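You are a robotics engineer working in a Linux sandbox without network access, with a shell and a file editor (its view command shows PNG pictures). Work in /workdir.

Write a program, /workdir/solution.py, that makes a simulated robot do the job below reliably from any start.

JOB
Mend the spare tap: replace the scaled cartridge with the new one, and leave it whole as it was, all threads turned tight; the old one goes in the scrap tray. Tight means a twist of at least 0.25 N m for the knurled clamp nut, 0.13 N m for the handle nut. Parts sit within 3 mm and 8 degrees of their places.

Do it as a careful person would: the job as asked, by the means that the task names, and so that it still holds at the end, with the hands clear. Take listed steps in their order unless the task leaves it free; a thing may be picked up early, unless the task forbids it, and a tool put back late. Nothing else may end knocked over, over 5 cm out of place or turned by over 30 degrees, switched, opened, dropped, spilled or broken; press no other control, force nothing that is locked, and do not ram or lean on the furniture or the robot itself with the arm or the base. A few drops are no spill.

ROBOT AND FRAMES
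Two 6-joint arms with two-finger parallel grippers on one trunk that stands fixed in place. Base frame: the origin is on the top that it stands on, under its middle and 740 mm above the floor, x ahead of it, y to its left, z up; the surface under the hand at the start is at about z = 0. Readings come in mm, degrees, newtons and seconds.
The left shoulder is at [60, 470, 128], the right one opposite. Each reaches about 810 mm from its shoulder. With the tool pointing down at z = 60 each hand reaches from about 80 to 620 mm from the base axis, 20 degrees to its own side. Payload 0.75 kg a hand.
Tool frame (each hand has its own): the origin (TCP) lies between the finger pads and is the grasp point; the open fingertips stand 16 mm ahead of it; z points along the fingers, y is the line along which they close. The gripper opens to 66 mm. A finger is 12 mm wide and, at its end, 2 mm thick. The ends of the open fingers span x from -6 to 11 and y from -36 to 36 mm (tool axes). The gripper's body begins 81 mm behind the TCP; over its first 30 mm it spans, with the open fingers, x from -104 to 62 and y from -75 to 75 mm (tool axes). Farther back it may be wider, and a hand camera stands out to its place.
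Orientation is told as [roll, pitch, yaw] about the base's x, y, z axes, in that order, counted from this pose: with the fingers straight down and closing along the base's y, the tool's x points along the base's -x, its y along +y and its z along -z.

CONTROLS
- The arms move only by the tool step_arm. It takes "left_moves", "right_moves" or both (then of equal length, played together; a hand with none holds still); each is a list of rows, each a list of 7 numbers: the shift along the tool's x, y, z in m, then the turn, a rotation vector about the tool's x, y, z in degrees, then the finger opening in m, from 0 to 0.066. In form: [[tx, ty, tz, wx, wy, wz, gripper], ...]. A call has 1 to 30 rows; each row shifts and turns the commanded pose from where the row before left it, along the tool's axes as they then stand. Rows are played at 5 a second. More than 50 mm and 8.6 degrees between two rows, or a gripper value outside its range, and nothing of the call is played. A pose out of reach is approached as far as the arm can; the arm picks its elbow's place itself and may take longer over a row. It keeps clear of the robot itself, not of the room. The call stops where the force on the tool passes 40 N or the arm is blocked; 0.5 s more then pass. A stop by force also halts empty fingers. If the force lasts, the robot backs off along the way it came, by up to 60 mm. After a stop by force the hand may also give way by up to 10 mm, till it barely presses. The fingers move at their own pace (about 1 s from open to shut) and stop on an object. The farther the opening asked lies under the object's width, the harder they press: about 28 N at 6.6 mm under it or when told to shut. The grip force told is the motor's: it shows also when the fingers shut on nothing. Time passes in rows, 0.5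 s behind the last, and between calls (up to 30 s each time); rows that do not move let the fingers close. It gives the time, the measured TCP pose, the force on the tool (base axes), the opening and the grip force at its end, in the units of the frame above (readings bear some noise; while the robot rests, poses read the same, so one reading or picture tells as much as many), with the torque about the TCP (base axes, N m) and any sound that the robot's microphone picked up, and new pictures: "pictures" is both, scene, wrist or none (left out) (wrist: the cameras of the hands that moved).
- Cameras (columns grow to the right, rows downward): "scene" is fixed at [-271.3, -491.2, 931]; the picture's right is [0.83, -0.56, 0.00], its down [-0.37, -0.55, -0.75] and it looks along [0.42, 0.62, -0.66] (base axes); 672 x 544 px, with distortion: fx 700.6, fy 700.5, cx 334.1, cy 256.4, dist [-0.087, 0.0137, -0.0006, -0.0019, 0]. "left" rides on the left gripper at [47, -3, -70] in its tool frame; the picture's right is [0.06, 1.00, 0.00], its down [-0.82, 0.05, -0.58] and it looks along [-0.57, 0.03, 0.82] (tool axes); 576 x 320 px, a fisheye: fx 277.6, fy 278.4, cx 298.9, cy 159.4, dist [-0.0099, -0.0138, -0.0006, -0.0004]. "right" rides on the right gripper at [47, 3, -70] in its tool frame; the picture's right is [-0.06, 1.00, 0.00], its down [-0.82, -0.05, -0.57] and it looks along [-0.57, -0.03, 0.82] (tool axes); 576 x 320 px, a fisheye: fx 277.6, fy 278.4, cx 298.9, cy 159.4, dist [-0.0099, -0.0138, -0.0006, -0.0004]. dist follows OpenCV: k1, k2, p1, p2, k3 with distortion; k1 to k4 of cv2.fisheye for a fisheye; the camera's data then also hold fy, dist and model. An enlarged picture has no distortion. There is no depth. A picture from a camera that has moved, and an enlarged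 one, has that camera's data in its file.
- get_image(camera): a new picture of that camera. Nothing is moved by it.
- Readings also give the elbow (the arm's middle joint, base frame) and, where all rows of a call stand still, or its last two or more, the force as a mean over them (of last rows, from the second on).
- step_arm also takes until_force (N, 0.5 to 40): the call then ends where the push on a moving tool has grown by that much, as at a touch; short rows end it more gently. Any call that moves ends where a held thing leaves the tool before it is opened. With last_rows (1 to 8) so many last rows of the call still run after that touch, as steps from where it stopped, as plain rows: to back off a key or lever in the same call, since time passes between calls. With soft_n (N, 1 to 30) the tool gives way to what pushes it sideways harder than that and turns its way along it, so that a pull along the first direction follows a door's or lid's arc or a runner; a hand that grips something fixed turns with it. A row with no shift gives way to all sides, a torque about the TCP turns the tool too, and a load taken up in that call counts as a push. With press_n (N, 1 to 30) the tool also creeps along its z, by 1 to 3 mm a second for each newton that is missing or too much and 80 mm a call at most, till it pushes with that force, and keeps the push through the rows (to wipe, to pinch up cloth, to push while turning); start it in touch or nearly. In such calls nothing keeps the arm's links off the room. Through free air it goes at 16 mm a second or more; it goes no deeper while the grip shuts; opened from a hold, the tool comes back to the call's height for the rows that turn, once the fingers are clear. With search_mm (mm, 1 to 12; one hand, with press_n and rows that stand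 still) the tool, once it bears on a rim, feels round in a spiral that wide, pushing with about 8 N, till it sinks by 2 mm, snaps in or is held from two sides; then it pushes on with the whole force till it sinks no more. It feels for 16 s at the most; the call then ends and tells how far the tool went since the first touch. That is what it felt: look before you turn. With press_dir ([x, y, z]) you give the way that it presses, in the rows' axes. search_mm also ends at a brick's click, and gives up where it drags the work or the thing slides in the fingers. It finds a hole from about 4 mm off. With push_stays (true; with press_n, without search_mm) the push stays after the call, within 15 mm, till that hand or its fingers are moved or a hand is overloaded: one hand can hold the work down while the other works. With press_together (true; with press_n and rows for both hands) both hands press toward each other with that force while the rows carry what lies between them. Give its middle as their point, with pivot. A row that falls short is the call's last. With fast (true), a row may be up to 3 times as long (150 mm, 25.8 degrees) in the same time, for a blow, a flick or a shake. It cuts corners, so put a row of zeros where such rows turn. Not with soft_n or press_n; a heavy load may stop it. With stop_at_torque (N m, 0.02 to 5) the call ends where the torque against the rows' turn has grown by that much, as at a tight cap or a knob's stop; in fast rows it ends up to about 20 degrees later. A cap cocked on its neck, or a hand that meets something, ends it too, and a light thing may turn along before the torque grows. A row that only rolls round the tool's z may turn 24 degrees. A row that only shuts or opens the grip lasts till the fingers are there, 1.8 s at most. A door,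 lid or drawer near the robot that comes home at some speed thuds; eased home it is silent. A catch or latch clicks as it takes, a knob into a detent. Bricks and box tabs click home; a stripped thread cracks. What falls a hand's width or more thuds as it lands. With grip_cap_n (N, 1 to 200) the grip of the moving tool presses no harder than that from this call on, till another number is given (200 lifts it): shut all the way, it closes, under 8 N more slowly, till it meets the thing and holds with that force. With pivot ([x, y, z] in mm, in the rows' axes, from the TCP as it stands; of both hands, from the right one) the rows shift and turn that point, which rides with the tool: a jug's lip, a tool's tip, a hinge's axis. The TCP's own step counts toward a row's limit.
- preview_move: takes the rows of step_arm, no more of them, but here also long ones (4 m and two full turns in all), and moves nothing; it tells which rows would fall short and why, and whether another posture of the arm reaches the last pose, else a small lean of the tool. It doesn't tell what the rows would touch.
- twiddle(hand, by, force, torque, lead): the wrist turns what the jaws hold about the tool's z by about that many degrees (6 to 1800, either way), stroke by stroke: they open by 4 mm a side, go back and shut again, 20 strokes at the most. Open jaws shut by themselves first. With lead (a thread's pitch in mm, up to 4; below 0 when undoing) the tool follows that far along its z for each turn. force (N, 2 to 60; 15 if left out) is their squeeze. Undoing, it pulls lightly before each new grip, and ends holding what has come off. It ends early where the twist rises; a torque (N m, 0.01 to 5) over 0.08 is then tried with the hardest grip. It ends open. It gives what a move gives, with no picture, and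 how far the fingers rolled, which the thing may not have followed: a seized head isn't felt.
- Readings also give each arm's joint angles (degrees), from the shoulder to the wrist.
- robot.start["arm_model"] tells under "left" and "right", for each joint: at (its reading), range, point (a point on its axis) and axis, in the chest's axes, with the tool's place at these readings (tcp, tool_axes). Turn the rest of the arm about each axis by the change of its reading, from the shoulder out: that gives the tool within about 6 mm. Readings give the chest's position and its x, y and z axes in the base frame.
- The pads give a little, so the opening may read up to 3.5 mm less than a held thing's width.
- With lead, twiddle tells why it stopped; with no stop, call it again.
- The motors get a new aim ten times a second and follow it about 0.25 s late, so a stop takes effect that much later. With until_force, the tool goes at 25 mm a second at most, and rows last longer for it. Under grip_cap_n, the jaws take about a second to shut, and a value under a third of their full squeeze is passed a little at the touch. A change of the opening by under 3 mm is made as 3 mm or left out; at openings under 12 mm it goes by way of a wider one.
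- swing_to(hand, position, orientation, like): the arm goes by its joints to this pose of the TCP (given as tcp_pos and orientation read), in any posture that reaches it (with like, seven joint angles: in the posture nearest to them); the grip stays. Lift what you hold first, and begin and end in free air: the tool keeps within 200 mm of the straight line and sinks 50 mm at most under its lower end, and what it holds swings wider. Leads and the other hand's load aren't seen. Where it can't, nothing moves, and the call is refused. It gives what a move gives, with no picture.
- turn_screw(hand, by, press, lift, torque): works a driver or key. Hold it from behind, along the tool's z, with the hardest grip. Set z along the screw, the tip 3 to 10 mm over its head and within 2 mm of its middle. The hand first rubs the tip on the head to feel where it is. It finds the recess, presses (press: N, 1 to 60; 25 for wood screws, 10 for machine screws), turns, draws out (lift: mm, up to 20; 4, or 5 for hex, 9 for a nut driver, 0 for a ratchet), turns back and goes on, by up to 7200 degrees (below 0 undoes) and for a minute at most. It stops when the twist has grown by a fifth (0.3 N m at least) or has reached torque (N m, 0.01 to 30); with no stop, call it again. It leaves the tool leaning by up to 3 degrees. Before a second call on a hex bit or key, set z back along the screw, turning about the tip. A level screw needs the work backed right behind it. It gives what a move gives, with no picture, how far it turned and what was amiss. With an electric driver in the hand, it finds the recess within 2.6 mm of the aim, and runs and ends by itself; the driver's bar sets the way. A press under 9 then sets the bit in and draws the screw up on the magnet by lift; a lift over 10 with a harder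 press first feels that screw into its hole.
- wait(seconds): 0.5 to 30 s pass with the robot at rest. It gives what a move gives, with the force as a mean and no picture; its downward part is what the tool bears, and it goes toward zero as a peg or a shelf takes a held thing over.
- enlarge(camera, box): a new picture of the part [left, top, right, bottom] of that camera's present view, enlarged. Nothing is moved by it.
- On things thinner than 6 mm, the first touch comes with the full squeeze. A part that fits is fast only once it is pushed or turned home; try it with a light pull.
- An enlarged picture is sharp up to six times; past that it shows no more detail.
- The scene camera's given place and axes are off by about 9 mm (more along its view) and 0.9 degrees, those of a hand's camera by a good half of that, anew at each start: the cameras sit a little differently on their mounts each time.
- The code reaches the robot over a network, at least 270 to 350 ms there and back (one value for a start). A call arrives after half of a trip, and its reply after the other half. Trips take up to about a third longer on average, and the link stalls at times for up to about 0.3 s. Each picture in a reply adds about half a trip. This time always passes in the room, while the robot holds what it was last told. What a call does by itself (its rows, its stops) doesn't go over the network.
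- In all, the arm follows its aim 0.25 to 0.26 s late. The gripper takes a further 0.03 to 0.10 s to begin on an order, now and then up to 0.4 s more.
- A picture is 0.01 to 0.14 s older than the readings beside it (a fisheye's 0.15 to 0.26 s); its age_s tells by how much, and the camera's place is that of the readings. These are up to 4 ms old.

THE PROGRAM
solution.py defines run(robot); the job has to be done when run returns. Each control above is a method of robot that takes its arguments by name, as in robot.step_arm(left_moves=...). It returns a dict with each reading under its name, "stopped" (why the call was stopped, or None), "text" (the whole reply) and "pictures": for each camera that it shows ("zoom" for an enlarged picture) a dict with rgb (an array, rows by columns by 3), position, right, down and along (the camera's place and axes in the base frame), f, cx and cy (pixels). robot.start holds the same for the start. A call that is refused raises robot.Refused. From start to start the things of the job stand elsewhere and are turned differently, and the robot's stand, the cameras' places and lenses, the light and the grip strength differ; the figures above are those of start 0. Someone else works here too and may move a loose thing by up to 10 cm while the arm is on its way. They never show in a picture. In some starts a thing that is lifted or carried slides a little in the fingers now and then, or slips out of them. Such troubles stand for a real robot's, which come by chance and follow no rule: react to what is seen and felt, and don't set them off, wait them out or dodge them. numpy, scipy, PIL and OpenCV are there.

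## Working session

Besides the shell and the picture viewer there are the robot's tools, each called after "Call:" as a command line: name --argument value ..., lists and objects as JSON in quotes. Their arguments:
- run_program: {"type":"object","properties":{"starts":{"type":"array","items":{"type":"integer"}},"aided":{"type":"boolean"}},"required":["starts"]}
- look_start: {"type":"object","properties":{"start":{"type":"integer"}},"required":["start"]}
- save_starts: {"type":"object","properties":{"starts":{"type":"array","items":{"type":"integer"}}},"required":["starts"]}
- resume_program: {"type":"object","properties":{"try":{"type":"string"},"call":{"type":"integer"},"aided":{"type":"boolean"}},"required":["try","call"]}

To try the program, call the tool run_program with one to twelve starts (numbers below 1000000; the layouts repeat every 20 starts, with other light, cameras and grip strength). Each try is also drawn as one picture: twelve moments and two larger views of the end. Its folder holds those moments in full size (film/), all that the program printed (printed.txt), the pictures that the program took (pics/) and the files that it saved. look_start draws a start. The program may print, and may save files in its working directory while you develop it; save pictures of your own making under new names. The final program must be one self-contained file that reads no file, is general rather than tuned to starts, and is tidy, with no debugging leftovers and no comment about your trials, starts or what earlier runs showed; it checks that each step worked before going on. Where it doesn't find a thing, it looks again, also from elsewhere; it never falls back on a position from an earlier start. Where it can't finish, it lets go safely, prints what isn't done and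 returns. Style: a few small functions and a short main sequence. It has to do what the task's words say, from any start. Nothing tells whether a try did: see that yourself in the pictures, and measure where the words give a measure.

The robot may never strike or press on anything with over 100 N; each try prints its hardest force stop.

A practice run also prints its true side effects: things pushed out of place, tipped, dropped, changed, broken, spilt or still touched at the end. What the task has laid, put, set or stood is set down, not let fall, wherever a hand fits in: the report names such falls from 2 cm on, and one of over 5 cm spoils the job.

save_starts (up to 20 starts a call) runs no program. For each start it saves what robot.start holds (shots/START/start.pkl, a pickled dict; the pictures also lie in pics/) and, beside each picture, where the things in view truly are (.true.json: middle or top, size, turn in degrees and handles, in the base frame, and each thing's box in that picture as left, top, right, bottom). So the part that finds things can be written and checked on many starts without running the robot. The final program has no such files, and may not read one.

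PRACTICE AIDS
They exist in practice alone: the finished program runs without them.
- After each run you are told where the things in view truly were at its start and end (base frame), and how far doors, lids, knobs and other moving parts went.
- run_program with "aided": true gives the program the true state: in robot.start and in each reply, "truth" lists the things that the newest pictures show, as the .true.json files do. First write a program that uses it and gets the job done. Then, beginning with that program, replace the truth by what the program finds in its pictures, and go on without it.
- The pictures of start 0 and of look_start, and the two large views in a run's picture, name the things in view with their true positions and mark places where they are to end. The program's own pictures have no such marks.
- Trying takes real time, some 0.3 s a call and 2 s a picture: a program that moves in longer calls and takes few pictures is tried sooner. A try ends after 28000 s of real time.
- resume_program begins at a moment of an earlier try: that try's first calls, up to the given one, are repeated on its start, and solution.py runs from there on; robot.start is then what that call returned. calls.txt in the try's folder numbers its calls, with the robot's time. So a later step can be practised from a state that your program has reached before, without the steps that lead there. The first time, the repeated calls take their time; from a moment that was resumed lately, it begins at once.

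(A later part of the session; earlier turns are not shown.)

```bash
cd /workdir; cat dev/c7_hand.py dev/c9_job.py
```

```text
# ---------------------------------------------------------------- handling a part

CARRY = 225.0
STROKE = 320.0


def picture_of(arm, part, pose):
    return arm.zoom_on(apply(pose, part.points), margin=22)


def holds(arm, part):
    return arm.opening == 0 and abs(arm.width + 1 - part.width) < 2.5


def check_hold(arm, part):
    if not holds(arm, part):
        raise Trouble(f"the {part.name} is not in the fingers")


def close_on(arm, part, pose, grasp):
    """Takes a part that has this pose, with the tool at grasp in the part's frame."""
    arm.settle(pose @ grasp, PINCH)
    part.held, part.width = inv(grasp), part.span(grasp)
    arm.grip(0)
    check_hold(arm, part)


def inspect(arm, part):
    """Measures how the part lies in the fingers; tells whether it has slid."""
    check_hold(arm, part)
    guess = arm.pose @ part.held
    views = [picture_of(arm, part, guess)]
    for spans in ([6, 0, 12, 0, 9, 10], [10, 0, 18, 0, 35, 45]):
        pose, share = part.fit(views, guess, arm.pose @ PINCH, spans, [3, 0.3, 3, 0.5, 5, 5])
        if share > 0.45:
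            break
    if share < 0.35:
        raise Trouble(f"the {part.name} was not recognised in the fingers")
    part.held = inv(arm.pose) @ pose
    return norm(difference(pose, guess) / [0.6, 0.6, 1.5, 2, 2, 4]) > 1


def loosen(arm):
    """Pulls lightly at what the fingers hold; tells whether it came along."""
    arm.anchor()
    start = arm.planned
    for height in np.arange(1.3, 16, 1.3):
        arm.glide(raised(start, height))
        if arm.force[2] < -14:
            break
        if arm.pose[2, 3] > start[2, 3] + 3:
            return True
    arm.glide(start)
    return False


def sink(arm, point, z, push=10.0):
    """Lowers a point of the tool in short steps till something bears the push or snaps; gives its height above z."""
    while True:
        gap = (arm.pose @ point)[2, 3] - z
        lag = arm.pose[2, 3] - arm.planned[2, 3]
        if arm.force[2] > push or lag > 22 or gap < -4 or "snap" in arm.reply["text"]:
            return gap
        arm.glide(raised(arm.planned, -2.0 if gap > 3 else -1.2))


def release(arm, part):
    if part.held is not None:
        part.pose, part.held = arm.pose @ part.held, None
    arm.grip(part.width + SLACK)


def let_go(arm, part):
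    """Takes the load off a part that stands, and opens the fingers."""
    arm.glide(raised(arm.planned, np.clip((arm.force[2] - 5) / 6, 0, 5)))
    release(arm, part)


def withdraw(arm, distance):
    arm.move(arm.within_reach(arm.pose @ frame(z=-distance)), 10)
    arm.grip(OPEN)


def set_down(arm, tap, part, pose):
    """Rests the held part on the table or in the tray."""
    arm.travel(raised(pose, 30) @ inv(part.held), CARRY)
    inspect(arm, part)
    arm.settle(raised(pose, 8) @ inv(part.held), part.held, within=1.5)
    if sink(arm, part.held, pose[2, 3]) > 2:
        inspect(arm, part)
    if (arm.pose @ part.held)[2, 3] > pose[2, 3] + 8:
        tap.strays.append(pose)
        raise Trouble(f"the {part.name} could not be set down")
    let_go(arm, part)
    withdraw(arm, 50)


def park(arm, tap, part):
    """Sets the held part down on a free spot, upright if the grasp allows it."""
    pose = resting_place(arm, tap, part, inv(part.held))
    if pose is None:
        raise Trouble(f"there is no free spot for the {part.name}")
    set_down(arm, tap, part, pose)
    if not any(np.isclose(pose[2, 2], rest[2, 2], atol=0.02) for rest in part.rests):
        part.pose = search(arm, tap, part)


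# ---------------------------------------------------------------- work on the tap

def seen_on_tap(arm, tap, part):
    """The pose of a part on the tap's axis, seated or not, or None if it isn't there."""
    arm.travel(tap.pose @ hanging(0, 0, 215, 90), CARRY)
    play = (part.mouth - part.seat) / 2
    guess = tap.sight() @ frame(z=part.seat + play)
    pose, share = part.fit([picture_of(arm, part, guess)], guess, guess, [1, 1, play + 3, 0, 0, 30], [1, 1, 4, 1, 1, 3])
    return pose if share > (0.6 if part in (DOME, CLAMP_NUT) else 0.45) else None


def above_seat(tap, part):
    return (inv(tap.pose) @ part.pose)[2, 3] - part.seat


def take_off(arm, tap, part, grasp):
    """Takes a part off the tap, unscrewing it if it is a nut."""
    height = part.seat + above_seat(tap, part)
    arm.travel(tap.pose @ hanging(0, 0, min(height + part.tips + 60, CARRY), heading(grasp)), CARRY)
    if part.thread:
        unscrew(arm, tap, part)
    else:
        pose = tap.sight() @ frame(z=height, rz=heading(inv(tap.pose) @ part.pose))
        if lean(grasp) > 5:
            arm.move(arm.within_reach(raised(pose, 45) @ grasp))
        close_on(arm, part, pose, grasp)
        if not loosen(arm):
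            raise Trouble(f"the {part.name} does not come off")
    arm.move(raised(arm.pose, min(30, CARRY - arm.pose[2, 3])), 6)
    arm.move(arm.within_reach(raised(arm.pose, CARRY - arm.pose[2, 3])), 6)
    check_hold(arm, part)


def begin_stroke(arm, tap, nut, height, turn):
    """Takes a nut that is so high above its seat, with the wrist free to turn it by a stroke, anticlockwise if turn is 1."""
    yaw = arm.outward(tap.pose) - turn * STROKE / 2
    arm.roll(-turn * STROKE / 2 - arm.joints[5] - arm.offsets[5])
    close_on(arm, nut, tap.sight() @ frame(z=nut.seat + height, rz=yaw - heading(tap.pose @ nut.grasp)), nut.grasp)


def unscrew(arm, tap, nut):
    pitch, length, _ = nut.thread
    rise, start = pitch * STROKE / 360, above_seat(tap, nut)
    for height in start + rise * np.arange(9):
        begin_stroke(arm, tap, nut, min(height, max(start, length)), 1)
        arm.roll(STROKE, rise)
        if height + rise > length and loosen(arm):
            return
        release(arm, nut)
    raise Trouble(f"the {nut.name} does not come off")


def align(arm, tap, part, z, within):
    """Holds the part over the tap's axis with its foot at z, anew if it has slid in the fingers meanwhile."""
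    for _ in range(3):
        arm.settle(tap.sight() @ frame(z=z) @ inv(part.held), part.held, within, pace=6)
        if not inspect(arm, part):
            return


def put_on(arm, tap, part):
    """Lowers the held part into its place on the tap; a nut comes to rest on its thread."""
    over = 126 if part is NEW else 180
    arm.travel(tap.pose @ frame(z=over + 8) @ inv(part.held), CARRY)
    inspect(arm, part)
    if part.mouth + 10 < over:
        align(arm, tap, part, over, 0.8)
    align(arm, tap, part, part.mouth + 2, 0.4)
    rest = tap.pose[2, 3] + part.seat + part.loose
    for radius in (1, 1.5, 2, 2.5, 3, 3):
        sink(arm, part.held, rest)
        inspect(arm, part)
        if (arm.pose @ part.held)[2, 3] < rest + 2.5:
            return let_go(arm, part)
        arm.stir(radius)
    raise Trouble(f"the {part.name} does not go on")


def press_home(arm, tap, part):
    """Presses on a part's top with the fingertips till it snaps in."""
    top = part.seat + part.height
    withdraw(arm, top + 25 - arm.pose[2, 3])
    arm.grip(34)
    arm.settle(tap.sight() @ hanging(0, 0, top + 5, 90) @ inv(TIP), TIP, 0.8)
    sink(arm, TIP, tap.pose[2, 3] + top, 30)


def screw_on(arm, tap, nut, free_strokes):
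    """Runs a nut down its thread, after the free strokes in ever shorter steps as the twist grows, till it is well past tight."""
    pitch, length, tight = nut.thread
    turned = twist = firm = 0
    for end in STROKE * np.arange(1, 7):
        begin_stroke(arm, tap, nut, max(0, length - pitch * turned / 360), -1)
        arm.glide(raised(arm.planned, -1.0))
        while turned < end and firm < 8 and twist < 1.5 * tight + 0.08:
            step = min(end - turned, STROKE if end <= free_strokes * STROKE else np.interp(twist, [0.08, 0.2], [15, 2]))
            arm.roll(-step, -pitch * step / 360)
            turned, twist = turned + step, arm.moment[2]
            firm += twist > tight + 0.06
        release(arm, nut)
        if firm == 8 or twist >= 1.5 * tight + 0.08:
            return
    raise Trouble(f"the {nut.name} does not come tight")


# ---------------------------------------------------------------- the job

def remove(arm, tap, part):
    """Takes a part off the tap, where it sits or hangs, and stands it on the table."""
    if part.pose[2, 3] > 80:
        (take_off if tap.bears(part) else pick_up)(arm, tap, part, part.grasp)
        park(arm, tap, part)


def in_tray(tap, part):
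    return norm((part.pose @ part.middle - tap.tray)[:2, 3]) < 35


def scrap(arm, tap, part):
    """Takes the old cartridge out and stands it in the scrap tray, leaning the hand the more the farther that is."""
    def standing():
        return tap.tray @ frame(rz=arm.outward(tap.tray) - heading(inv(part.held)))
    if tap.tray is None:
        find_tray(arm, tap)
    if in_tray(tap, part):
        return
    pitch = np.clip((norm(tap.tray[:2, 3] - arm.shoulder) - 520) / 3.5, 20, 45)
    (take_off if tap.bears(part) else pick_up)(arm, tap, part, part.leaning(-60, pitch))
    short = frame(*-(3.5 * pitch - 10) * direction(arm.outward(tap.tray)), 100)
    arm.travel(arm.within_reach(short @ standing() @ inv(part.held)), CARRY)
    tap.tray = tray_place(arm.look())
    if tap.tray is None:
        raise Trouble("the scrap tray is not where it was")
    set_down(arm, tap, part, standing())
    find_tray(arm, tap)
    if not in_tray(tap, part):
        raise Trouble(f"the {part.name} is not in the tray")


def refit(arm, tap, part):
    """Puts a part on the tap, makes it fast and checks that it is home."""
    if tap.bears(part) and above_seat(tap, part) > part.loose + 3:
        remove(arm, tap, part)
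    fresh = not tap.bears(part)
    if fresh:
        pick_up(arm, tap, part, part.grasp)
        put_on(arm, tap, part)
    if part.thread:
        screw_on(arm, tap, part, 3 if fresh else 0)
    if part is DOME:
        press_home(arm, tap, part)
    withdraw(arm, 215 - arm.pose[2, 3])
    pose = seen_on_tap(arm, tap, part)
    if pose is not None:
        part.pose = pose
    if pose is None or above_seat(tap, part) > 3:
        raise Trouble(f"the {part.name} is not home")


def empty_hand(arm, tap, part):
    """Raises the hand after a mishap. A part that it holds and that comes along is parked; tells whether it was."""
    kept = holds(arm, part) and loosen(arm)
    if not kept:
        release(arm, part)
    arm.move(arm.within_reach(raised(arm.pose, max(0, CARRY - arm.pose[2, 3]))), 8)
    if kept:
        park(arm, tap, part)
    arm.grip(OPEN)
    return kept


def attempt(step, arm, tap, part):
    """Does a step; after a mishap it finds the part again and starts the step anew. Tells whether it got done."""
    for tries in range(6):
        try:
            if tries and not empty_hand(arm, tap, part):
                part.pose = search(arm, tap, part)
            step(arm, tap, part)
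            return True
        except (Trouble, arm.robot.Refused) as trouble:
            print(f"Mishap: {trouble}.")
    return False


def find_tap(arm):
    """Finds the tap, calibrates the arm on it and surveys the table; gives the tap or None."""
    for _ in range(3):
        try:
            stow_right_arm(arm.robot)
            tap = Tap(arm)
            survey(arm, tap)
            return tap
        except (Trouble, arm.robot.Refused) as trouble:
            print(f"Mishap: {trouble}.")


def stand_clear(arm, tap, part):
    """Puts down what the hand may still hold, and raises it."""
    with contextlib.suppress(Trouble, arm.robot.Refused):
        empty_hand(arm, tap, part)
    with contextlib.suppress(Trouble, arm.robot.Refused):
        arm.move(arm.within_reach(raised(arm.pose, 310 - arm.pose[2, 3])))


def run(robot):
    steps = [(remove, part) for part in COVERS] + [(scrap, OLD)] + [(refit, part) for part in (NEW, *COVERS[::-1])]
    arm = Arm(robot)
    tap = find_tap(arm)
    while tap and steps and attempt(steps[0][0], arm, tap, steps[0][1]):
        steps.pop(0)
    if tap:
        stand_clear(arm, tap, steps[0][1] if steps else HANDLE_NUT)
    print("Not done: " + ", ".join(f"{step.__name__} the {part.name}" for step, part in steps) + "." if steps else "Done.")
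```

```bash
cd /workdir; cat dev/c8_table.py
```

```text
# ---------------------------------------------------------------- finding things on the table

TRAY_FLOOR, TRAY_RIM = 4.0, 22.0
HOOKED = frame(y=-17, z=181, rx=-53)    # the handle, caught with its lever over the cartridge's stud
BODY = np.r_[circle(26, SLAB_TOP), circle(24, 117)][:, 0]
SPOUT = np.mgrid[-11:11:2j, 0:150:2j, 75:105:2j].reshape(3, -1).T
LOOKOUTS = ((-50, -20, 330, -90, 12), (-50, -20, 330, -90, 32), (-80, 40, 280, -90, 0), (-20, -100, 280, -130, 10),
            (-110, -60, 300, -50, 15), (-90, 0, 280, 0, -10), (-70, 100, 280, 90, 0), (-20, 290, 280, 0, 0),
            (70, 150, 280, -90, 0), (50, 0, 280, -90, 0))


def look_round(arm, tap):
    for lookout in LOOKOUTS:
        arm.travel(arm.within_reach(tap.pose @ hanging(*lookout)), CARRY)
        yield arm.look()


def red(view):
    colours = cv2.cvtColor(cv2.GaussianBlur(view.rgb, (0, 0), 0.7), cv2.COLOR_RGB2HSV_FULL).astype(float)
    return np.uint8((abs(wrap(colours[..., 0] * 360 / 256 - 2)) < 12) & (colours[..., 1] > 90) & (colours[..., 2] > 25))


def blue(view):
    return np.uint8((tones(view)[..., 2:] > tones(view)[..., :2] + [0.12, 0.08]).all(axis=2))


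def changed(tap, view, before):
    """Where the wood, the tray or the slab looks unlike an earlier view from nearly the same pose; soft shadows don't count."""
    pixels = np.indices(view.rgb.shape[1::-1]).T
    ground = view.on_level(pixels.reshape(-1, 2), 15).reshape(*pixels.shape[:2], 3)
    then, near = sample(tones(before), before.project(ground)), np.ones((3, 3))
    now, was = (image @ np.float32([[0.8, 0.8, 0.8], [6, 0, -6], [10, -10, 0]]).T for image in (tones(view), then))
    unlike = np.maximum(now - cv2.dilate(was, near), cv2.erode(was, near) - now).max(axis=2) > 1
    reddish = cv2.erode(np.uint8((then[..., 0] > then[..., 2] + 0.3) & (then[..., 0] > 3.9)), near) > 0
    return np.uint8(unlike & (tap.off_slab(ground) < np.where(reddish, 280, 10)))


def without(view, mask, things):
    """A mask, cleared of the silhouettes of things, each given by its points."""
    hidden = np.zeros_like(mask)
    for points in things:
        if apply(inv(view.pose), points)[:, 2].min() > 0:
            cv2.fillConvexPoly(hidden, cv2.convexHull(view.project(points).astype(np.int32)), 1)
    return mask * (cv2.dilate(hidden, np.ones((7, 7))) == 0)


def patches(view, mask, z):
    """The hulls, on the level z, of the patches of a mask."""
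    mask = cv2.morphologyEx(mask, cv2.MORPH_CLOSE, np.ones((5, 5)))
    lines = [line[:, 0] for line in cv2.findContours(mask, cv2.RETR_EXTERNAL, cv2.CHAIN_APPROX_NONE)[0] if len(line) > 8]
    return [cv2.convexHull(view.on_level(line, z)[:, :2].astype(np.float32))[:, 0] for line in lines]


def small_things(view, mask):
    """The places of a mask's patches that are near and about as large as a part."""
    places = [frame(*(hull.min(axis=0) + hull.max(axis=0)) / 2) for hull in patches(view, mask, 18) if 200 < cv2.contourArea(hull) < 9000]
    sights = [apply(inv(view.pose), place[:3, 3]) for place in places]
    return [place for place, sight in zip(places, sights) if norm(sight) < 600 and norm(sight[:2]) < sight[2]]


def tray_place(view):
    """The place in the scrap tray that lies farthest from its rim, or None."""
    for rim in patches(view, red(view), TRAY_RIM):
        if 5000 < cv2.contourArea(rim) < 17000:
            places = rim.mean(axis=0) + np.mgrid[-40:41:2, -40:41:2].reshape(2, -1).T
            depth = np.array([cv2.pointPolygonTest(rim, tuple(place), True) for place in places])
            if depth.max() > 34:
                return frame(*places[depth > depth.max() - 2].mean(axis=0), TRAY_FLOOR)


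def find_tray(arm, tap):
    for view in look_round(arm, tap):
        tap.tray = tray_place(view)
        if tap.tray is not None:
            return
    raise Trouble("the scrap tray was not found")


def survey(arm, tap):
    """Looks at the table all round the tap, and notes the parts, the tray and the new cartridge."""
    for part in (*COVERS, OLD):
        part.pose = tap.pose @ frame(z=part.seat)
    for view in look_round(arm, tap):
        tap.survey.append(view)
        if tap.tray is None:
            tap.tray = tray_place(view)
        if NEW.pose is None:
            fits = [NEW.fit([picture_of(arm, NEW, place)], place, place, [20, 20, 0, 0, 0, 180], [5, 5, 1, 0.1, 0.1, 5])
                    for place in small_things(view, blue(view))]
            NEW.pose = max([(None, 0.45), *fits], key=lambda fit: fit[1])[0]


def views_of(arm, tap, place):
    """Wide and enlarged views of a place from two sides, on which the tap does not hide it."""
    yaws = bearing(tap.pose[:2, 3] - place[:2, 3]) + np.array([60, -60, 0, 120, -120, 180, 90, -90, 30, -30, 150, -150])
    tools = [raised(overlooking(place[:2, 3] - back * direction(yaw), height, yaw), place[2, 3])
             for height, back in ((CARRY, 0), (300, 0), (CARRY, 90)) for yaw in yaws]
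    for tool in [tool for tool in tools if clearance(tap, tool, hand_points(0, OPEN), obstacles(tap)) >= 1 and arm.reaches(tool)][:2]:
        arm.travel(tool, tool[2, 3])
        yield arm.look(), arm.zoom_on(apply(place, circle(70, 15)), margin=0)


def known_things(tap, but):
    """Points round the tap and round each part whose place is known, but for one."""
    return [apply(part.pose, part.points) for part in PARTS if part is not but and part.pose is not None] + [apply(tap.pose, BODY), apply(tap.pose, SPOUT)]


def chrome(tap, view, known):
    """1 where a picture is smooth and grey, like chrome that mirrors the ceiling, else -1; 0 on known and on large grey things."""
    speckled = cv2.cornerMinEigenVal(tones(view).mean(axis=2), 11) > 0.0004
    grey = np.uint8((warmth(view) < tap.grey + 0.12) & ~speckled)
    large = cv2.morphologyEx(cv2.morphologyEx(grey, cv2.MORPH_CLOSE, np.ones((15, 15))), cv2.MORPH_OPEN, np.ones((131, 131)))
    return (2 * np.float32(grey) - 1) * without(view, 1 - large, known)


def shine(tap, views, masks, turns, places):
    """For many turns and places of the handle on the ground: how much of what would mirror the ceiling lies on the masks.

    Sets the height of each place.
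    """
    points, normals = (vectors @ turns.as_matrix().transpose(0, 2, 1) for vectors in HANDLE.skin())
    places[:, 2] = (SLAB_TOP * (tap.off_slab(points + places[:, None]) < -2) - points[..., 2]).max(axis=1)
    total = 0
    for view, mask in zip(views, masks):
        rays = (places - view.pose[:3, 3]) / norm(places - view.pose[:3, 3], axis=1, keepdims=True)
        facing = np.maximum(0, -(normals * rays[:, None]).sum(axis=2))
        total += (sample(mask, view.project(points + places[:, None])) * facing * (rays[:, 2:] + 2 * facing * normals[..., 2] > 0.1)).sum(axis=1)
    return total / len(views)


def handle_guesses(tap, place, views):
    """The handle can lie or lean anyhow: a swarm of poses climbs onto the chrome in the views; gives the best few."""
    masks = [np.pad(chrome(tap, view, known_things(tap, HANDLE))[1:-1, 1:-1], 1) for view in views]
    chance = np.random.default_rng(0)
    turns = Rotation.from_euler("ZXY", chance.uniform(-1, 1, (6000, 3)) * [180, 45, 180], degrees=True)
    places = place[:3, 3] + chance.uniform(-25, 25, (6000, 3))
    for size in np.geomspace(6, 0.5, 8):
        blurred = [cv2.GaussianBlur(mask, (0, 0), 2 * size + 2) for mask in masks]
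        scores = shine(tap, views, blurred, turns, places)
        for _ in range(int(24 / size ** 0.7)):
            swing, roll, shift = chance.normal(0, size, (3, *places.shape)) * [[[0.025] * 3], [[0, 0.07, 0]], [[0.7] * 3]]
            tried, moved = Rotation.from_rotvec(swing) * turns * Rotation.from_rotvec(roll), places + shift
            found = shine(tap, views, blurred, tried, moved)
            better = found > scores
            turns[better], places[better], scores[better] = tried[better], moved[better], found[better]
        best = np.argsort(-scores)[:max(6, len(scores) // 3)]
        turns, places = turns[best], places[best]
    poses = [frame(*place, *turn.as_rotvec(degrees=True)) @ inv(HANDLE.middle) for place, turn in zip(places, turns)]
    return [rested(tap, HANDLE, pose @ over) for pose, score in zip(poses, scores[best]) if score > 12 for over in (np.eye(4), HANDLE.over)]


def rested(tap, part, pose):
    """The nearest pose in which a part lies flat on the table or the slab; over the slab's rim, the pose itself."""
    off = tap.off_slab(apply(pose, part.points))
    if off.min() < -2 and off.max() > 0:
        return pose
    rest = max(part.rests, key=lambda rest: rest[2, :3] @ pose[2, :3])
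    return frame(*(pose @ part.middle)[:2, 3], SLAB_TOP * (off.max() <= 0), rz=heading(pose)) @ rest


def resting_guesses(tap, part, place, views):
    """For each of a part's rests, on the table or the slab, the poses near a place that fit the views best."""
    off = tap.off_slab(place[:3, 3])
    for level, rest in itertools.product([0] * bool(off > -15) + [SLAB_TOP] * bool(off < 15), part.rests):
        turns = lean(rest) > 45
        for yaw in range(0, 360 if turns else 1, 45):
            yield fit_outline(views, part.round, raised(place, level) @ frame(rz=yaw) @ rest, raised(place, level + 12),
                              [24, 24, 0, 0, 0, 22 * turns], [3, 3, 0.1, 0.1, 0.1, 5 * turns + 0.01], count=2)[0]


def recognise(tap, part, place, wide, close):
    """The pose near a place that fits these views of a part best, and its share on edges."""
    def refined(pose, outline, spans, spread):
        return fit_outline(close, outline, pose, frame(*(pose @ part.middle)[:3, 3]), spans, spread, count=1)
    if part is HANDLE:
        guesses = [tap.pose @ frame(rz=yaw) @ HOOKED for yaw in range(-90, 91, 5)] if place[2, 3] else handle_guesses(tap, place, close)
        fits = [refined(pose, part.whole, [3, 3, 3, 0, 0, 0], [3, 3, 2, 3, 3, 5]) for pose in guesses]
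    else:
        fits = [refined(pose, part.round, [2, 2, 0, 0, 0, 0], [3, 3, 1.5, 2, 2, 5]) for pose in resting_guesses(tap, part, place, wide)]
    pose, share = max(fits, key=lambda fit: fit[1], default=(None, 0))
    return part.fit(close, pose, frame(*(pose @ part.middle)[:3, 3]), [0, 0, 0, 0, 0, 45], [1] * 6) if part in (OLD, NEW) else (pose, share)


def suspects(arm, tap, part, last):
    """Places where a lost part may be: near its last one, then where the table has changed since the survey."""
    tried = [tap.pose[:2, 3], last]
    if part is HANDLE and norm(last - tap.pose[:2, 3]) < 100:
        yield frame(*apply(tap.pose, (0, 15, 130)))
    if norm(last - tap.pose[:2, 3]) > 45:
        yield frame(*last)
    known = known_things(tap, part) + [apply(tap.pose @ frame(z=other.seat), other.points) for other in (DOME, HANDLE, HANDLE_NUT)]
    for before in sorted(tap.survey, key=lambda view: norm(view.on_level([(288, 70)], 0)[0, :2] - last)):
        arm.travel(arm.pose_at(before.joints), CARRY)
        view = arm.look()
        mask = changed(tap, view, before) | blue(view) * (part is NEW)
        for place in sorted(small_things(view, without(view, mask, known)), key=lambda place: norm(place[:2, 3] - last)):
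            if norm(tried - place[:2, 3], axis=1).min() > 12:
                tried.append(place[:2, 3])
                yield place


def search(arm, tap, part):
    """The pose of a part that has fallen or been moved: on the tap, or anywhere round it. Speckles make a fit less sure."""
    last, best = (tap.pose if part.pose is None else part.pose @ part.middle)[:2, 3], (None, 0.42)
    pose = seen_on_tap(arm, tap, part) if part.pose is not None and norm(last - tap.pose[:2, 3]) < 100 else None
    if pose is not None:
        return pose
    for place in suspects(arm, tap, part, last):
        views = list(views_of(arm, tap, place))
        pose, share = recognise(tap, part, place, *zip(*views)) if views else (None, 0)
        if share > (0.6 if part is not HANDLE and tap.off_slab(place[:3, 3]) < 40 else 0.47):
            return pose
        best = max(best, (pose, share), key=lambda fit: fit[1])
    if best[0] is None:
        raise Trouble(f"the {part.name} was not found")
    return best[0]


# ---------------------------------------------------------------- taking a part from the table

def hover(arm, part, pose, grasp):
    """Holds the open hand short of a grasp and measures the part anew; gives the view."""
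    arm.travel(pose @ grasp @ SHORT, CARRY)
    view, about = picture_of(arm, part, pose), frame(*(pose @ part.middle)[:3, 3])
    for span in (6, 20):
        (found, share), *others = (part.fit([view], guess, about, [span, span, 0, 0, 0, 45], [3, 3, 1, 1, 1, 5])
                                   for guess in [pose] + [pose @ part.over] * (part in (HANDLE, CLAMP_NUT)))
        found, share = max([(found, share), *(fit for fit in others if fit[1] > share + 0.08)], key=lambda fit: fit[1])
        if share > (0.45 if pose[2, 2] > 0.95 else 0.28):
            part.pose = found
            return view
    raise Trouble(f"the {part.name} is not where it was")


def lug_side(view, pose):
    """The quarter turn at which a cartridge's lug shows blue beside its body, or None."""
    mask = np.float32(blue(view))
    body = view.project(apply(pose, np.r_[circle(16, 0), circle(16, 31.1)][:, 0]))
    cv2.fillConvexPoly(mask, cv2.convexHull(body.astype(np.int32)), 0)
    lug = np.mgrid[-2:3:2, 17:19, 23:32:2].reshape(3, 1, -1).T
    shares = {turn: sample(mask, view.project(apply(pose @ frame(rz=turn), lug))).mean() for turn in (0, 90, 180, 270)}
    return max(shares, key=shares.get) if max(shares.values()) > 0.3 else None


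def find_lug(arm, tap, part):
    """Looks at a standing cartridge from several sides till its lug shows; tells whether it did."""
    for turn in (90, 0, -90, 180, 45, -45):
        for pose, grasp in usable(arm, tap, part, part.turned(part.pose, part.grasp, [turn])):
            quarter = lug_side(hover(arm, part, pose, grasp), part.pose)
            if quarter is not None:
                part.pose = part.pose @ frame(rz=quarter)
                return True
    return False


def drag(arm, tap, part):
    """Draws a part that the fingers cannot get round into the open, with their shut tips on its top."""
    tool, shift = way_out(arm, tap, part)
    arm.travel(tool @ SHORT, CARRY)
    arm.grip(0)
    arm.settle(raised(tool, 8), TIP, within=1.0)
    sink(arm, TIP, (tool @ TIP)[2, 3] - 3)
    arm.glide(shift @ arm.planned, 5)
    withdraw(arm, 50)
    part.pose = shift @ part.pose
    part.pose = search(arm, tap, part)


def approach(arm, tap, part, wanted):
    """Brings the hand short of a grasp of a resting part; gives the grasp, and whether it is the wanted one."""
    if part is NEW and (near_mast(part.pose) or not find_lug(arm, tap, part)):
        wanted = None
    for _ in range(6):
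        way = way_up(arm, tap, part, wanted)
        if way is None:
            drag(arm, tap, part)
            continue
        hover(arm, part, *way[:2])
        if abs(difference(part.pose, way[0])).max() < 6:
            return way[1:]
    raise Trouble(f"the {part.name} does not lie still")


def lift(arm, part, grasp):
    """Raises a part that has just been taken; one that is to swing down in the fingers is pinched lightly meanwhile."""
    carried = part.carried(part.pose, grasp)
    if carried is grasp:
        arm.move(raised(arm.pose, 30), 8)
    else:
        arm.grip(0, force=1.5)
        arm.move(arm.within_reach(raised(arm.pose, 110)), 5)
        arm.grip(0)
        part.held = inv(carried)
        inspect(arm, part)
    check_hold(arm, part)


def pick_up(arm, tap, part, wanted):
    """Takes a part from the table by the wanted grasp; if it lies badly for that, it is first set down better."""
    if part.pose is None:
        part.pose = search(arm, tap, part)
    for _ in range(7):
        grasp, good = approach(arm, tap, part, wanted)
        arm.grip(part.span(grasp) + SLACK)
        arm.move(part.pose @ grasp @ SHORT)
        close_on(arm, part, part.pose, grasp)
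        lift(arm, part, grasp)
        if good:
            return
        park(arm, tap, part)
    raise Trouble(f"the {part.name} could not be taken")
```

```bash
cd /workdir; cat dev/c6a_room.py dev/c5_parts.py
```

```text
# ---------------------------------------------------------------- room for the hand

# A block is two corners of a box and a radius that is added round it in the plan.
FIXTURES = (((-900, -900, -90), (900, 900, 0), 0), ((-70, -80, 0), (70, 120, SLAB_TOP), 0),      # table, slab
            ((0, 0, 0), (0, 0, 117), 25), ((0, 0, 0), (0, 150, 105), 11),                        # body, spout
            ((-900, 420, 0), (900, 900, 900), 0))                                                # side wall
MAST = (((0, 0, 0), (0, 0, 150), 55), ((0, 0, 0), (0, 0, 900), 35))
PEDESTAL = (((0, 0, 0), (0, 0, 190), 68),)
TRAY, STRAY = ((0, 0, 0), (0, 0, 22), 70), ((0, 0, 0), (0, 0, 20), 15)
SPARE_SPOTS = [(-150, -20), (-210, 0), (-130, 40), (-130, -80), (-200, -70), (-270, 20), (-60, -150), (0, -150), (60, -160), (40, 210)]
SHORT = frame(z=-50)


def near_mast(pose):
    return norm(pose[:2, 3]) < 170


@functools.lru_cache
def hand_points(shut, opened):
    """Points on the fingers at these two openings, and on the gripper's body, camera and wrist."""
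    fingers = [(3 + x * (5 + 0.3 * back), side * y, TIPS - back) for back in (0, 7, 15, 25, 40, 65)
               for x in (-1, 0, 1) for side in (-1, 1) for y in (shut / 2, opened / 2 + 2 + 0.45 * back)]
    grids = (np.mgrid[-104:62:9j, -75:75:8j, -130:-81:2j], np.mgrid[30:62:2j, -20:20:3j, -80:-60:2j],
             np.mgrid[-40:40:3j, -40:40:3j, -260:-170:3j])
    return np.concatenate([fingers] + [grid.reshape(3, -1).T for grid in grids])


def obstacles(tap, but=None):
    """Poses and blocks of all that is known to stand near, but for one part; the table comes first."""
    things = [(tap.pose, FIXTURES), (np.eye(4), MAST), (frame(*tap.arm.shoulder), PEDESTAL), (tap.tray, [TRAY]),
              *((pose, [STRAY]) for pose in tap.strays), *((part.pose, part.blocks) for part in PARTS if part is not but)]
    return [(pose, block) for pose, blocks in things if pose is not None for block in blocks]


def gaps(points, blocks):
    """How far each point is from the nearest block."""
    def gap(local, low, high, radius):
        out = local - local.clip(low, high)
        return np.hypot(np.maximum(norm(out[:, :2], axis=1) - radius, 0), out[:, 2])
    return np.min([gap(apply(inv(pose), points), *block) for pose, block in blocks], axis=0)


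def clearance(tap, tool, points, blocks):
    """The room that these points of the hand have at a tool pose, from 0 to 2.5; under 1 is tight."""
    x, _, z = apply(inv(tap.pose) @ tool, points).T
    toward_leaflet = (x - 0.58 * z).max() - 100
    return min(2.5, 2.5 - toward_leaflet / 55, (gaps(apply(tool, points), blocks) / (2.3 - 0.08 * points[:, 2])).min())


def room(tap, part, pose, grasp):
    """The hand's room at a grasp of a part with this pose."""
    tool, span = pose @ grasp, part.span(grasp)
    if not part.allows(tool):
        return 0.0
    juts = [(pose, block) for block in part.juts if gaps(apply(tool, [(3, 0, TIPS - 3)]), [(pose, block)]) > 3]
    return clearance(tap, tool, hand_points(span, span + SLACK), obstacles(tap, part) + juts)


def usable(arm, tap, part, ways, least=1.0):
    """Those of these pairs (a pose of the part, a grasp) that the hand can take, the roomiest and most upright first."""
    scored = [(room(tap, part, pose, grasp), pose, grasp) for pose, grasp in ways]
    for space, pose, grasp in sorted(scored, key=lambda way: round(lean(way[1] @ way[2]) / 60 - way[0], 1)):
        if space >= least and all(arm.reaches(tool) for tool in (pose @ grasp, pose @ grasp @ SHORT, raised(pose, 40) @ grasp)):
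            yield pose, grasp


def places_for(arm, tap, part, grasp, rest):
    """Poses in which a part can be rested from this grasp: upright on its own spot, else on spare ones."""
    others = obstacles(tap, part)[1:]
    spots = [part.spot, part.spot[:2]] * (rest is part.stances[0]) + SPARE_SPOTS
    for x, y, *yaw in [spot for spot in spots if part.allows(rest @ grasp) and not near_mast(tap.pose @ frame(*spot[:2]))]:
        poses = [tap.pose @ frame(x, y, rz=turn) @ rest for turn in yaw or ALL_ROUND]
        for pose, _ in usable(arm, tap, part, [(pose, grasp) for pose in poses if gaps(apply(pose, part.points[::8]), others).min() > 12]):
            yield pose


def resting_place(arm, tap, part, grasp):
    """The pose in which to set down a part that is held so, or None: upright if possible, else so that it can be taken better."""
    for rest in part.stances:
        for place in places_for(arm, tap, part, grasp, rest):
            ways = (way for way in part.ways(place) if part.best_stance(*way) > rest[2, 2] + 0.3)
            if rest[2, 2] > 0.5 or any(usable(arm, tap, part, ways, 1.1)):
                return place


def way_up(arm, tap, part, wanted):
    """A pose and grasp for taking a resting part, and whether it is the wanted grasp or one to set it down better; or None."""
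    for least in (1.0, 0.3):
        for turns in () if wanted is None else ([0], (15, -15) if part.key else ALL_ROUND):
            for pose, grasp in usable(arm, tap, part, part.turned(part.pose, wanted, turns), least):
                return pose, grasp, True
        ways = sorted(usable(arm, tap, part, part.ways(part.pose), least), key=lambda way: -round(part.best_stance(*way), 1))
        places = [(resting_place(arm, tap, part, part.carried(*way)), way) for way in ways[:10]]
        for _, way in sorted([pair for pair in places if pair[0] is not None], key=lambda pair: -round(pair[0][2, 2], 1)):
            return *way, False


def way_out(arm, tap, part):
    """For drawing a part into the open: the tool pose with the shut fingertips on its middle, and the shift that frees it best."""
    points, middle, others = apply(part.pose, part.points), (part.pose @ part.middle)[:3, 3], obstacles(tap, part)
    higher = [(pose, block) for pose, block in others if pose[2, 3] + block[1][2] > points[:, 2].min() + 8]
    shifts = [frame(*45 * direction(angle)) for angle in ALL_ROUND]
    shifts.sort(key=lambda shift: -sum(gaps(points + share * shift[:3, 3], higher).min() for share in (0.2, 0.5, 1)))
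    off = norm(points[:, :2] - middle[:2], axis=1)
    top = points[off < off.min() + 5, 2].max()
    for shift, pitch, yaw in itertools.product(shifts[:5], (0, 25, 45), ALL_ROUND):
        tool = hanging(*middle[:2], top, yaw, pitch) @ inv(TIP)
        if all(clearance(tap, pose, hand_points(0, 0), others) >= 1 and arm.reaches(pose) for pose in (tool, tool @ SHORT, shift @ tool)):
            return tool, shift
    raise Trouble(f"the {part.name} lies where the hand cannot take it")


# ---------------------------------------------------------------- the parts of the tap

PINCH, TIP = frame(z=TIPS - 3), frame(x=3.3, z=TIPS)
ALL_ROUND = range(0, 360, 15)
PITCHES = (0, 15, -15, 25, -25, 35, -35, 50, -40, 70, -70, 90, -90, 115, -110, 140, -130, 160, -155, 180)


def bar(half_width, near, far, z):
    return [(-half_width, near, z), (-half_width, far, z), (half_width, far, z), (half_width, near, z)]


def square(half_width, near, far, z):
    return bar(half_width, near, far, z) + [(-half_width, near, z)]


class Part(Shape):
    """A part, with its origin under its foot.

    seat and mouth: how high the foot is on the tap when home, and when it first meets its guide.
    tips and yaw: how far above the foot, and from which side, the fingertips take it to fit it.
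    spot: where its middle waits, and its yaw there, in the tap's frame.
    thread: its pitch, its length and the twist that makes it tight.
    tilts: the turns about x and y with which it can rest on the table, upright first.
    stances: those with which it is set down, if they differ; from the slanted ones it tips upright when let go.
    juts: blocks round what may stand in the fingers' way.
    pose is where it was last known to be, and held its pose in the tool's frame while it is in the fingers.
    """

    steep, askew = 0.55, 0.17    # how far the tool must point down, and the line between the fingers may be off the level

    def __init__(self, name, shape, seat, mouth, tips, spot, yaw=90, thread=None, tilts=((0, 0), (0, 90), (0, 180)), stances=(), juts=()):
        super().__init__(*shape)
        self.name, self.seat, self.mouth, self.tips, self.spot, self.thread = name, seat, mouth, tips, spot, thread
        self.width = self.girth = 2 * max(radius for radius, foot, top in self.barrels if foot < tips < top)
        self.loose = thread[1] if thread else 0
        self.grasp = hanging(0, 0, tips + TIPS, yaw)
        self.juts, self.blocks = list(juts), [((0, 0, 0), (0, 0, top + 2), radius) for radius, _, top in self.barrels] + list(juts)
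        self.points = np.concatenate([self.round(np.array([0, 0, 900])), circle(self.radius, 0), *map(polyline, self.key)])[:, 0]
        self.middle = frame(*(self.points.min(axis=0) + self.points.max(axis=0)) / 2)
        self.over = self.middle @ frame(ry=180) @ inv(self.middle)
        self.rests, self.stances = ([self.lying(*tilt) for tilt in group] for group in (tilts, stances or tilts))
        self.pose = self.held = None

    def lying(self, rx, ry):
        """The pose, so turned, in which the part touches the table with its middle over the origin."""
        pose = frame(rx=rx) @ frame(ry=ry) @ inv(self.middle)
        return raised(pose, -apply(pose, self.points)[:, 2].min())

    def span(self, _):
        """How wide the part is between the fingers at a grasp."""
        return self.girth

    def leaning(self, yaw, pitch):
        """A grasp with the fingers leaning from the part's axis toward the bearing yaw."""
        return hanging(0, 0, self.tips + 3, yaw, pitch) @ frame(x=-3 * abs(np.sin(np.radians(pitch))), z=3 - TIPS)

    def turned(self, pose, grasp, turns):
        """The pairs (pose, grasp) in which a grasp is turned about the part's axis; a round part has no yaw of its own."""
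        return [(pose, frame(rz=turn) @ grasp) if self.key else (pose @ frame(rz=turn), grasp) for turn in turns]

    def ways(self, pose):
        """All pairs (pose, grasp) by which the part might be taken."""
        return [way for pitch in PITCHES for way in self.turned(pose, self.leaning(0, pitch), ALL_ROUND)]

    def allows(self, tool):
        """Tells whether a tool pose points down enough to take the part or set it down."""
        return bool(-tool[2, 2] > self.steep and abs(tool[2, 1]) < self.askew)

    def carried(self, _, grasp):
        """What a grasp of the part in some pose becomes once the part is lifted."""
        return grasp

    def best_stance(self, pose, grasp):
        """How upright, from -1 to 1, the part can be set down if it is taken so."""
        return max([rest[2, 2] for rest in self.stances if self.allows(rest @ self.carried(pose, grasp))], default=-1)


class Handle(Part):
    """The handle. To be turned upright, it is let hang by its lever, stood on its hub's rim and let tip."""

    steep, askew = 0.4, 0.85

    def span(self, grasp):
        hub, lever = (self.girth, 18) if abs(grasp[0, 1]) + abs(grasp[1, 1]) > 0.5 else (22, 9)
        return hub if grasp[1, 3] < 40 else lever

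    def ways(self, pose):
        """Besides round the hub, the fingers may close on the lever's end or on the hub's faces."""
        levers = [frame(y=72, z=14.7, ry=face) @ hanging(0, 0, 0, -90, pitch) @ frame(x=-3, z=3 - TIPS - 0.08 * pitch)
                  for face in (0, 90, 180, 270) for pitch in (0, 25)]
        faces = [frame(z=11, ry=face) @ hanging(0, 0, 0, yaw, pitch) @ frame(x=-3, z=6 - TIPS)
                 for face in (90, 270) for yaw in (-90, 90) for pitch in (0, 25, -25)]
        return super().ways(pose) + [(pose, grasp) for grasp in levers + faces]

    def carried(self, pose, grasp):
        droop = 68 - np.degrees(np.arcsin(pose[2, 1]))
        return grasp @ PINCH @ frame(ry=-droop) @ inv(PINCH) if grasp[1, 3] > 40 and pose[2, 2] < 0.5 else grasp

    def best_stance(self, pose, grasp):
        best = super().best_stance(pose, grasp)
        return best if best > 0.5 else -1

    def keyed(self, eye):
        """The outline of the lever's face that is turned to the eye; from below, of the hub's socket too."""
        if abs(eye[0]) > abs(eye[2]):
            return polyline([(7 * np.sign(eye[0]), y, z) for y, z in ((18, 11.5), (84, 11.5), (84, 18.3), (18, 18.3))])
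        return super().keyed(eye) if eye[2] > 0 else np.r_[polyline(bar(8, 18, 83.7, 10.3)), polyline(square(4.6, -4.6, 4.6, 0), 0.2)]

    def skin(self):
        """Evenly spread points of the surface, from the middle, and their normals."""
        pairs = [(rim + (0, 0, z), rim / 17) for rim in circle(17, 0)[::4, 0] for z in (4, 11, 18)]
        for side in (-1, 1):
            pairs += [((x, y, 11 + 11 * side), (0, 0, side)) for x, y in np.mgrid[-13.5:14:5.4, -13.5:14:5.4].T.reshape(-1, 2) if x * x + y * y < 256]
            pairs += [((x, y, 15 + 4.5 * side), (0, 0, side)) for x in (-5, 0, 5) for y in range(21, 84, 6)]
            pairs += [((7.7 * side, y, z), (side, 0, 0)) for z in (13, 17) for y in range(21, 84, 6)]
        points, normals = np.array(pairs, float).transpose(1, 0, 2)
        return points - self.middle[:3, 3], normals


LUG = [bar(3.4, 15, 19, 31.1)] + [[(x, 19, 21), (x, 19, 31.1)] for x in (-3.4, 3.4)]
STEM = [square(4.2, -4.2, 4.2, 68.7)] + [[(x, y, 49.4), (x, y, 68.7)] for x in (-4.2, 4.2) for y in (-4.2, 4.2)]
CARTRIDGE = [(14.8, 1.2, 31.1), (10.4, 31.1, 47.4), (2.5, 68.7, 80.8)], [(9, 49.4), (1.4, 82)], LUG + STEM
HANDLE_NUT = Part("handle nut", ([(10.8, 0, 10.9), (10.55, 10.9, 15.9)], [(8.6, 18), (2.5, 0)]), 165.3, 174, 6.5, (12, 290, -90),
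                  thread=(1.0, 3.2, 0.13))
HANDLE = Handle("handle", ([(17, 0, 21)], [(16, 22), (2.7, 22)], [bar(7.7, 19, 82, 19)]), 143.3, 160.7, 7, (-205, 25, -40),
                tilts=((-8, 0), (-6, 90), (-6, -90), (-2, 180)),
                stances=((-8, 0), (20, 0), (32, 0), (44, 0), (56, 0), (-6, 90), (-6, -90), (-2, 180)),
                juts=[((-7.7, 17, 9), (7.7, 84, 21), 0), ((0, 0, 0), (0, 0, 22), 17)])
DOME = Part("dome cover", ([(27.25, 0, 47.7)], [(23.75, 51.2), (11.8, 51.2), (25, 0)]), 92, 128, 26, (48, 330, -90))
RING = Part("stop ring", ([(16.9, 0, 10.3)], [(11.1, 10.3), (11.1, 0)]), 127.4, 141, 3.5, (-18, 246, -90), tilts=[(0, 0)])
CLAMP_NUT = Part("clamp nut", ([(23.7, 0, 20.3)], [(22.7, 21.3), (11, 21.3), (20.3, 0)]), 106.2, 124, 9, (-135, 15, -15),
                 thread=(1.5, 5.1, 0.25), stances=((0, 0), (0, 45), (0, -45), (0, 90), (0, 180)))
OLD, NEW = (Part(name, CARTRIDGE, 92, 117, 35.5, (-125, -50, 0), yaw=-90, tilts=((0, 0), (0, 90)),
                 juts=[((0, 0, 0), (0, 0, 31), 14.8)])
            for name in ("old cartridge", "new cartridge"))
COVERS = (HANDLE_NUT, HANDLE, DOME, RING, CLAMP_NUT)
PARTS = (*COVERS, OLD, NEW)
WHOLE_TAP = Shape([(27.25, 92, 139.7), (17, 143.3, 164.3), (10.8, 165.3, 181.2)], [(23.75, 143.2), (16, 165.3), (8.6, 183.3)],
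                  [bar(7.7, 19, 82, 162.3)])
TAP_ON_SLAB = Shape(WHOLE_TAP.barrels, WHOLE_TAP.rims, WHOLE_TAP.key + [square(70, -80, 120, SLAB_TOP)])
```

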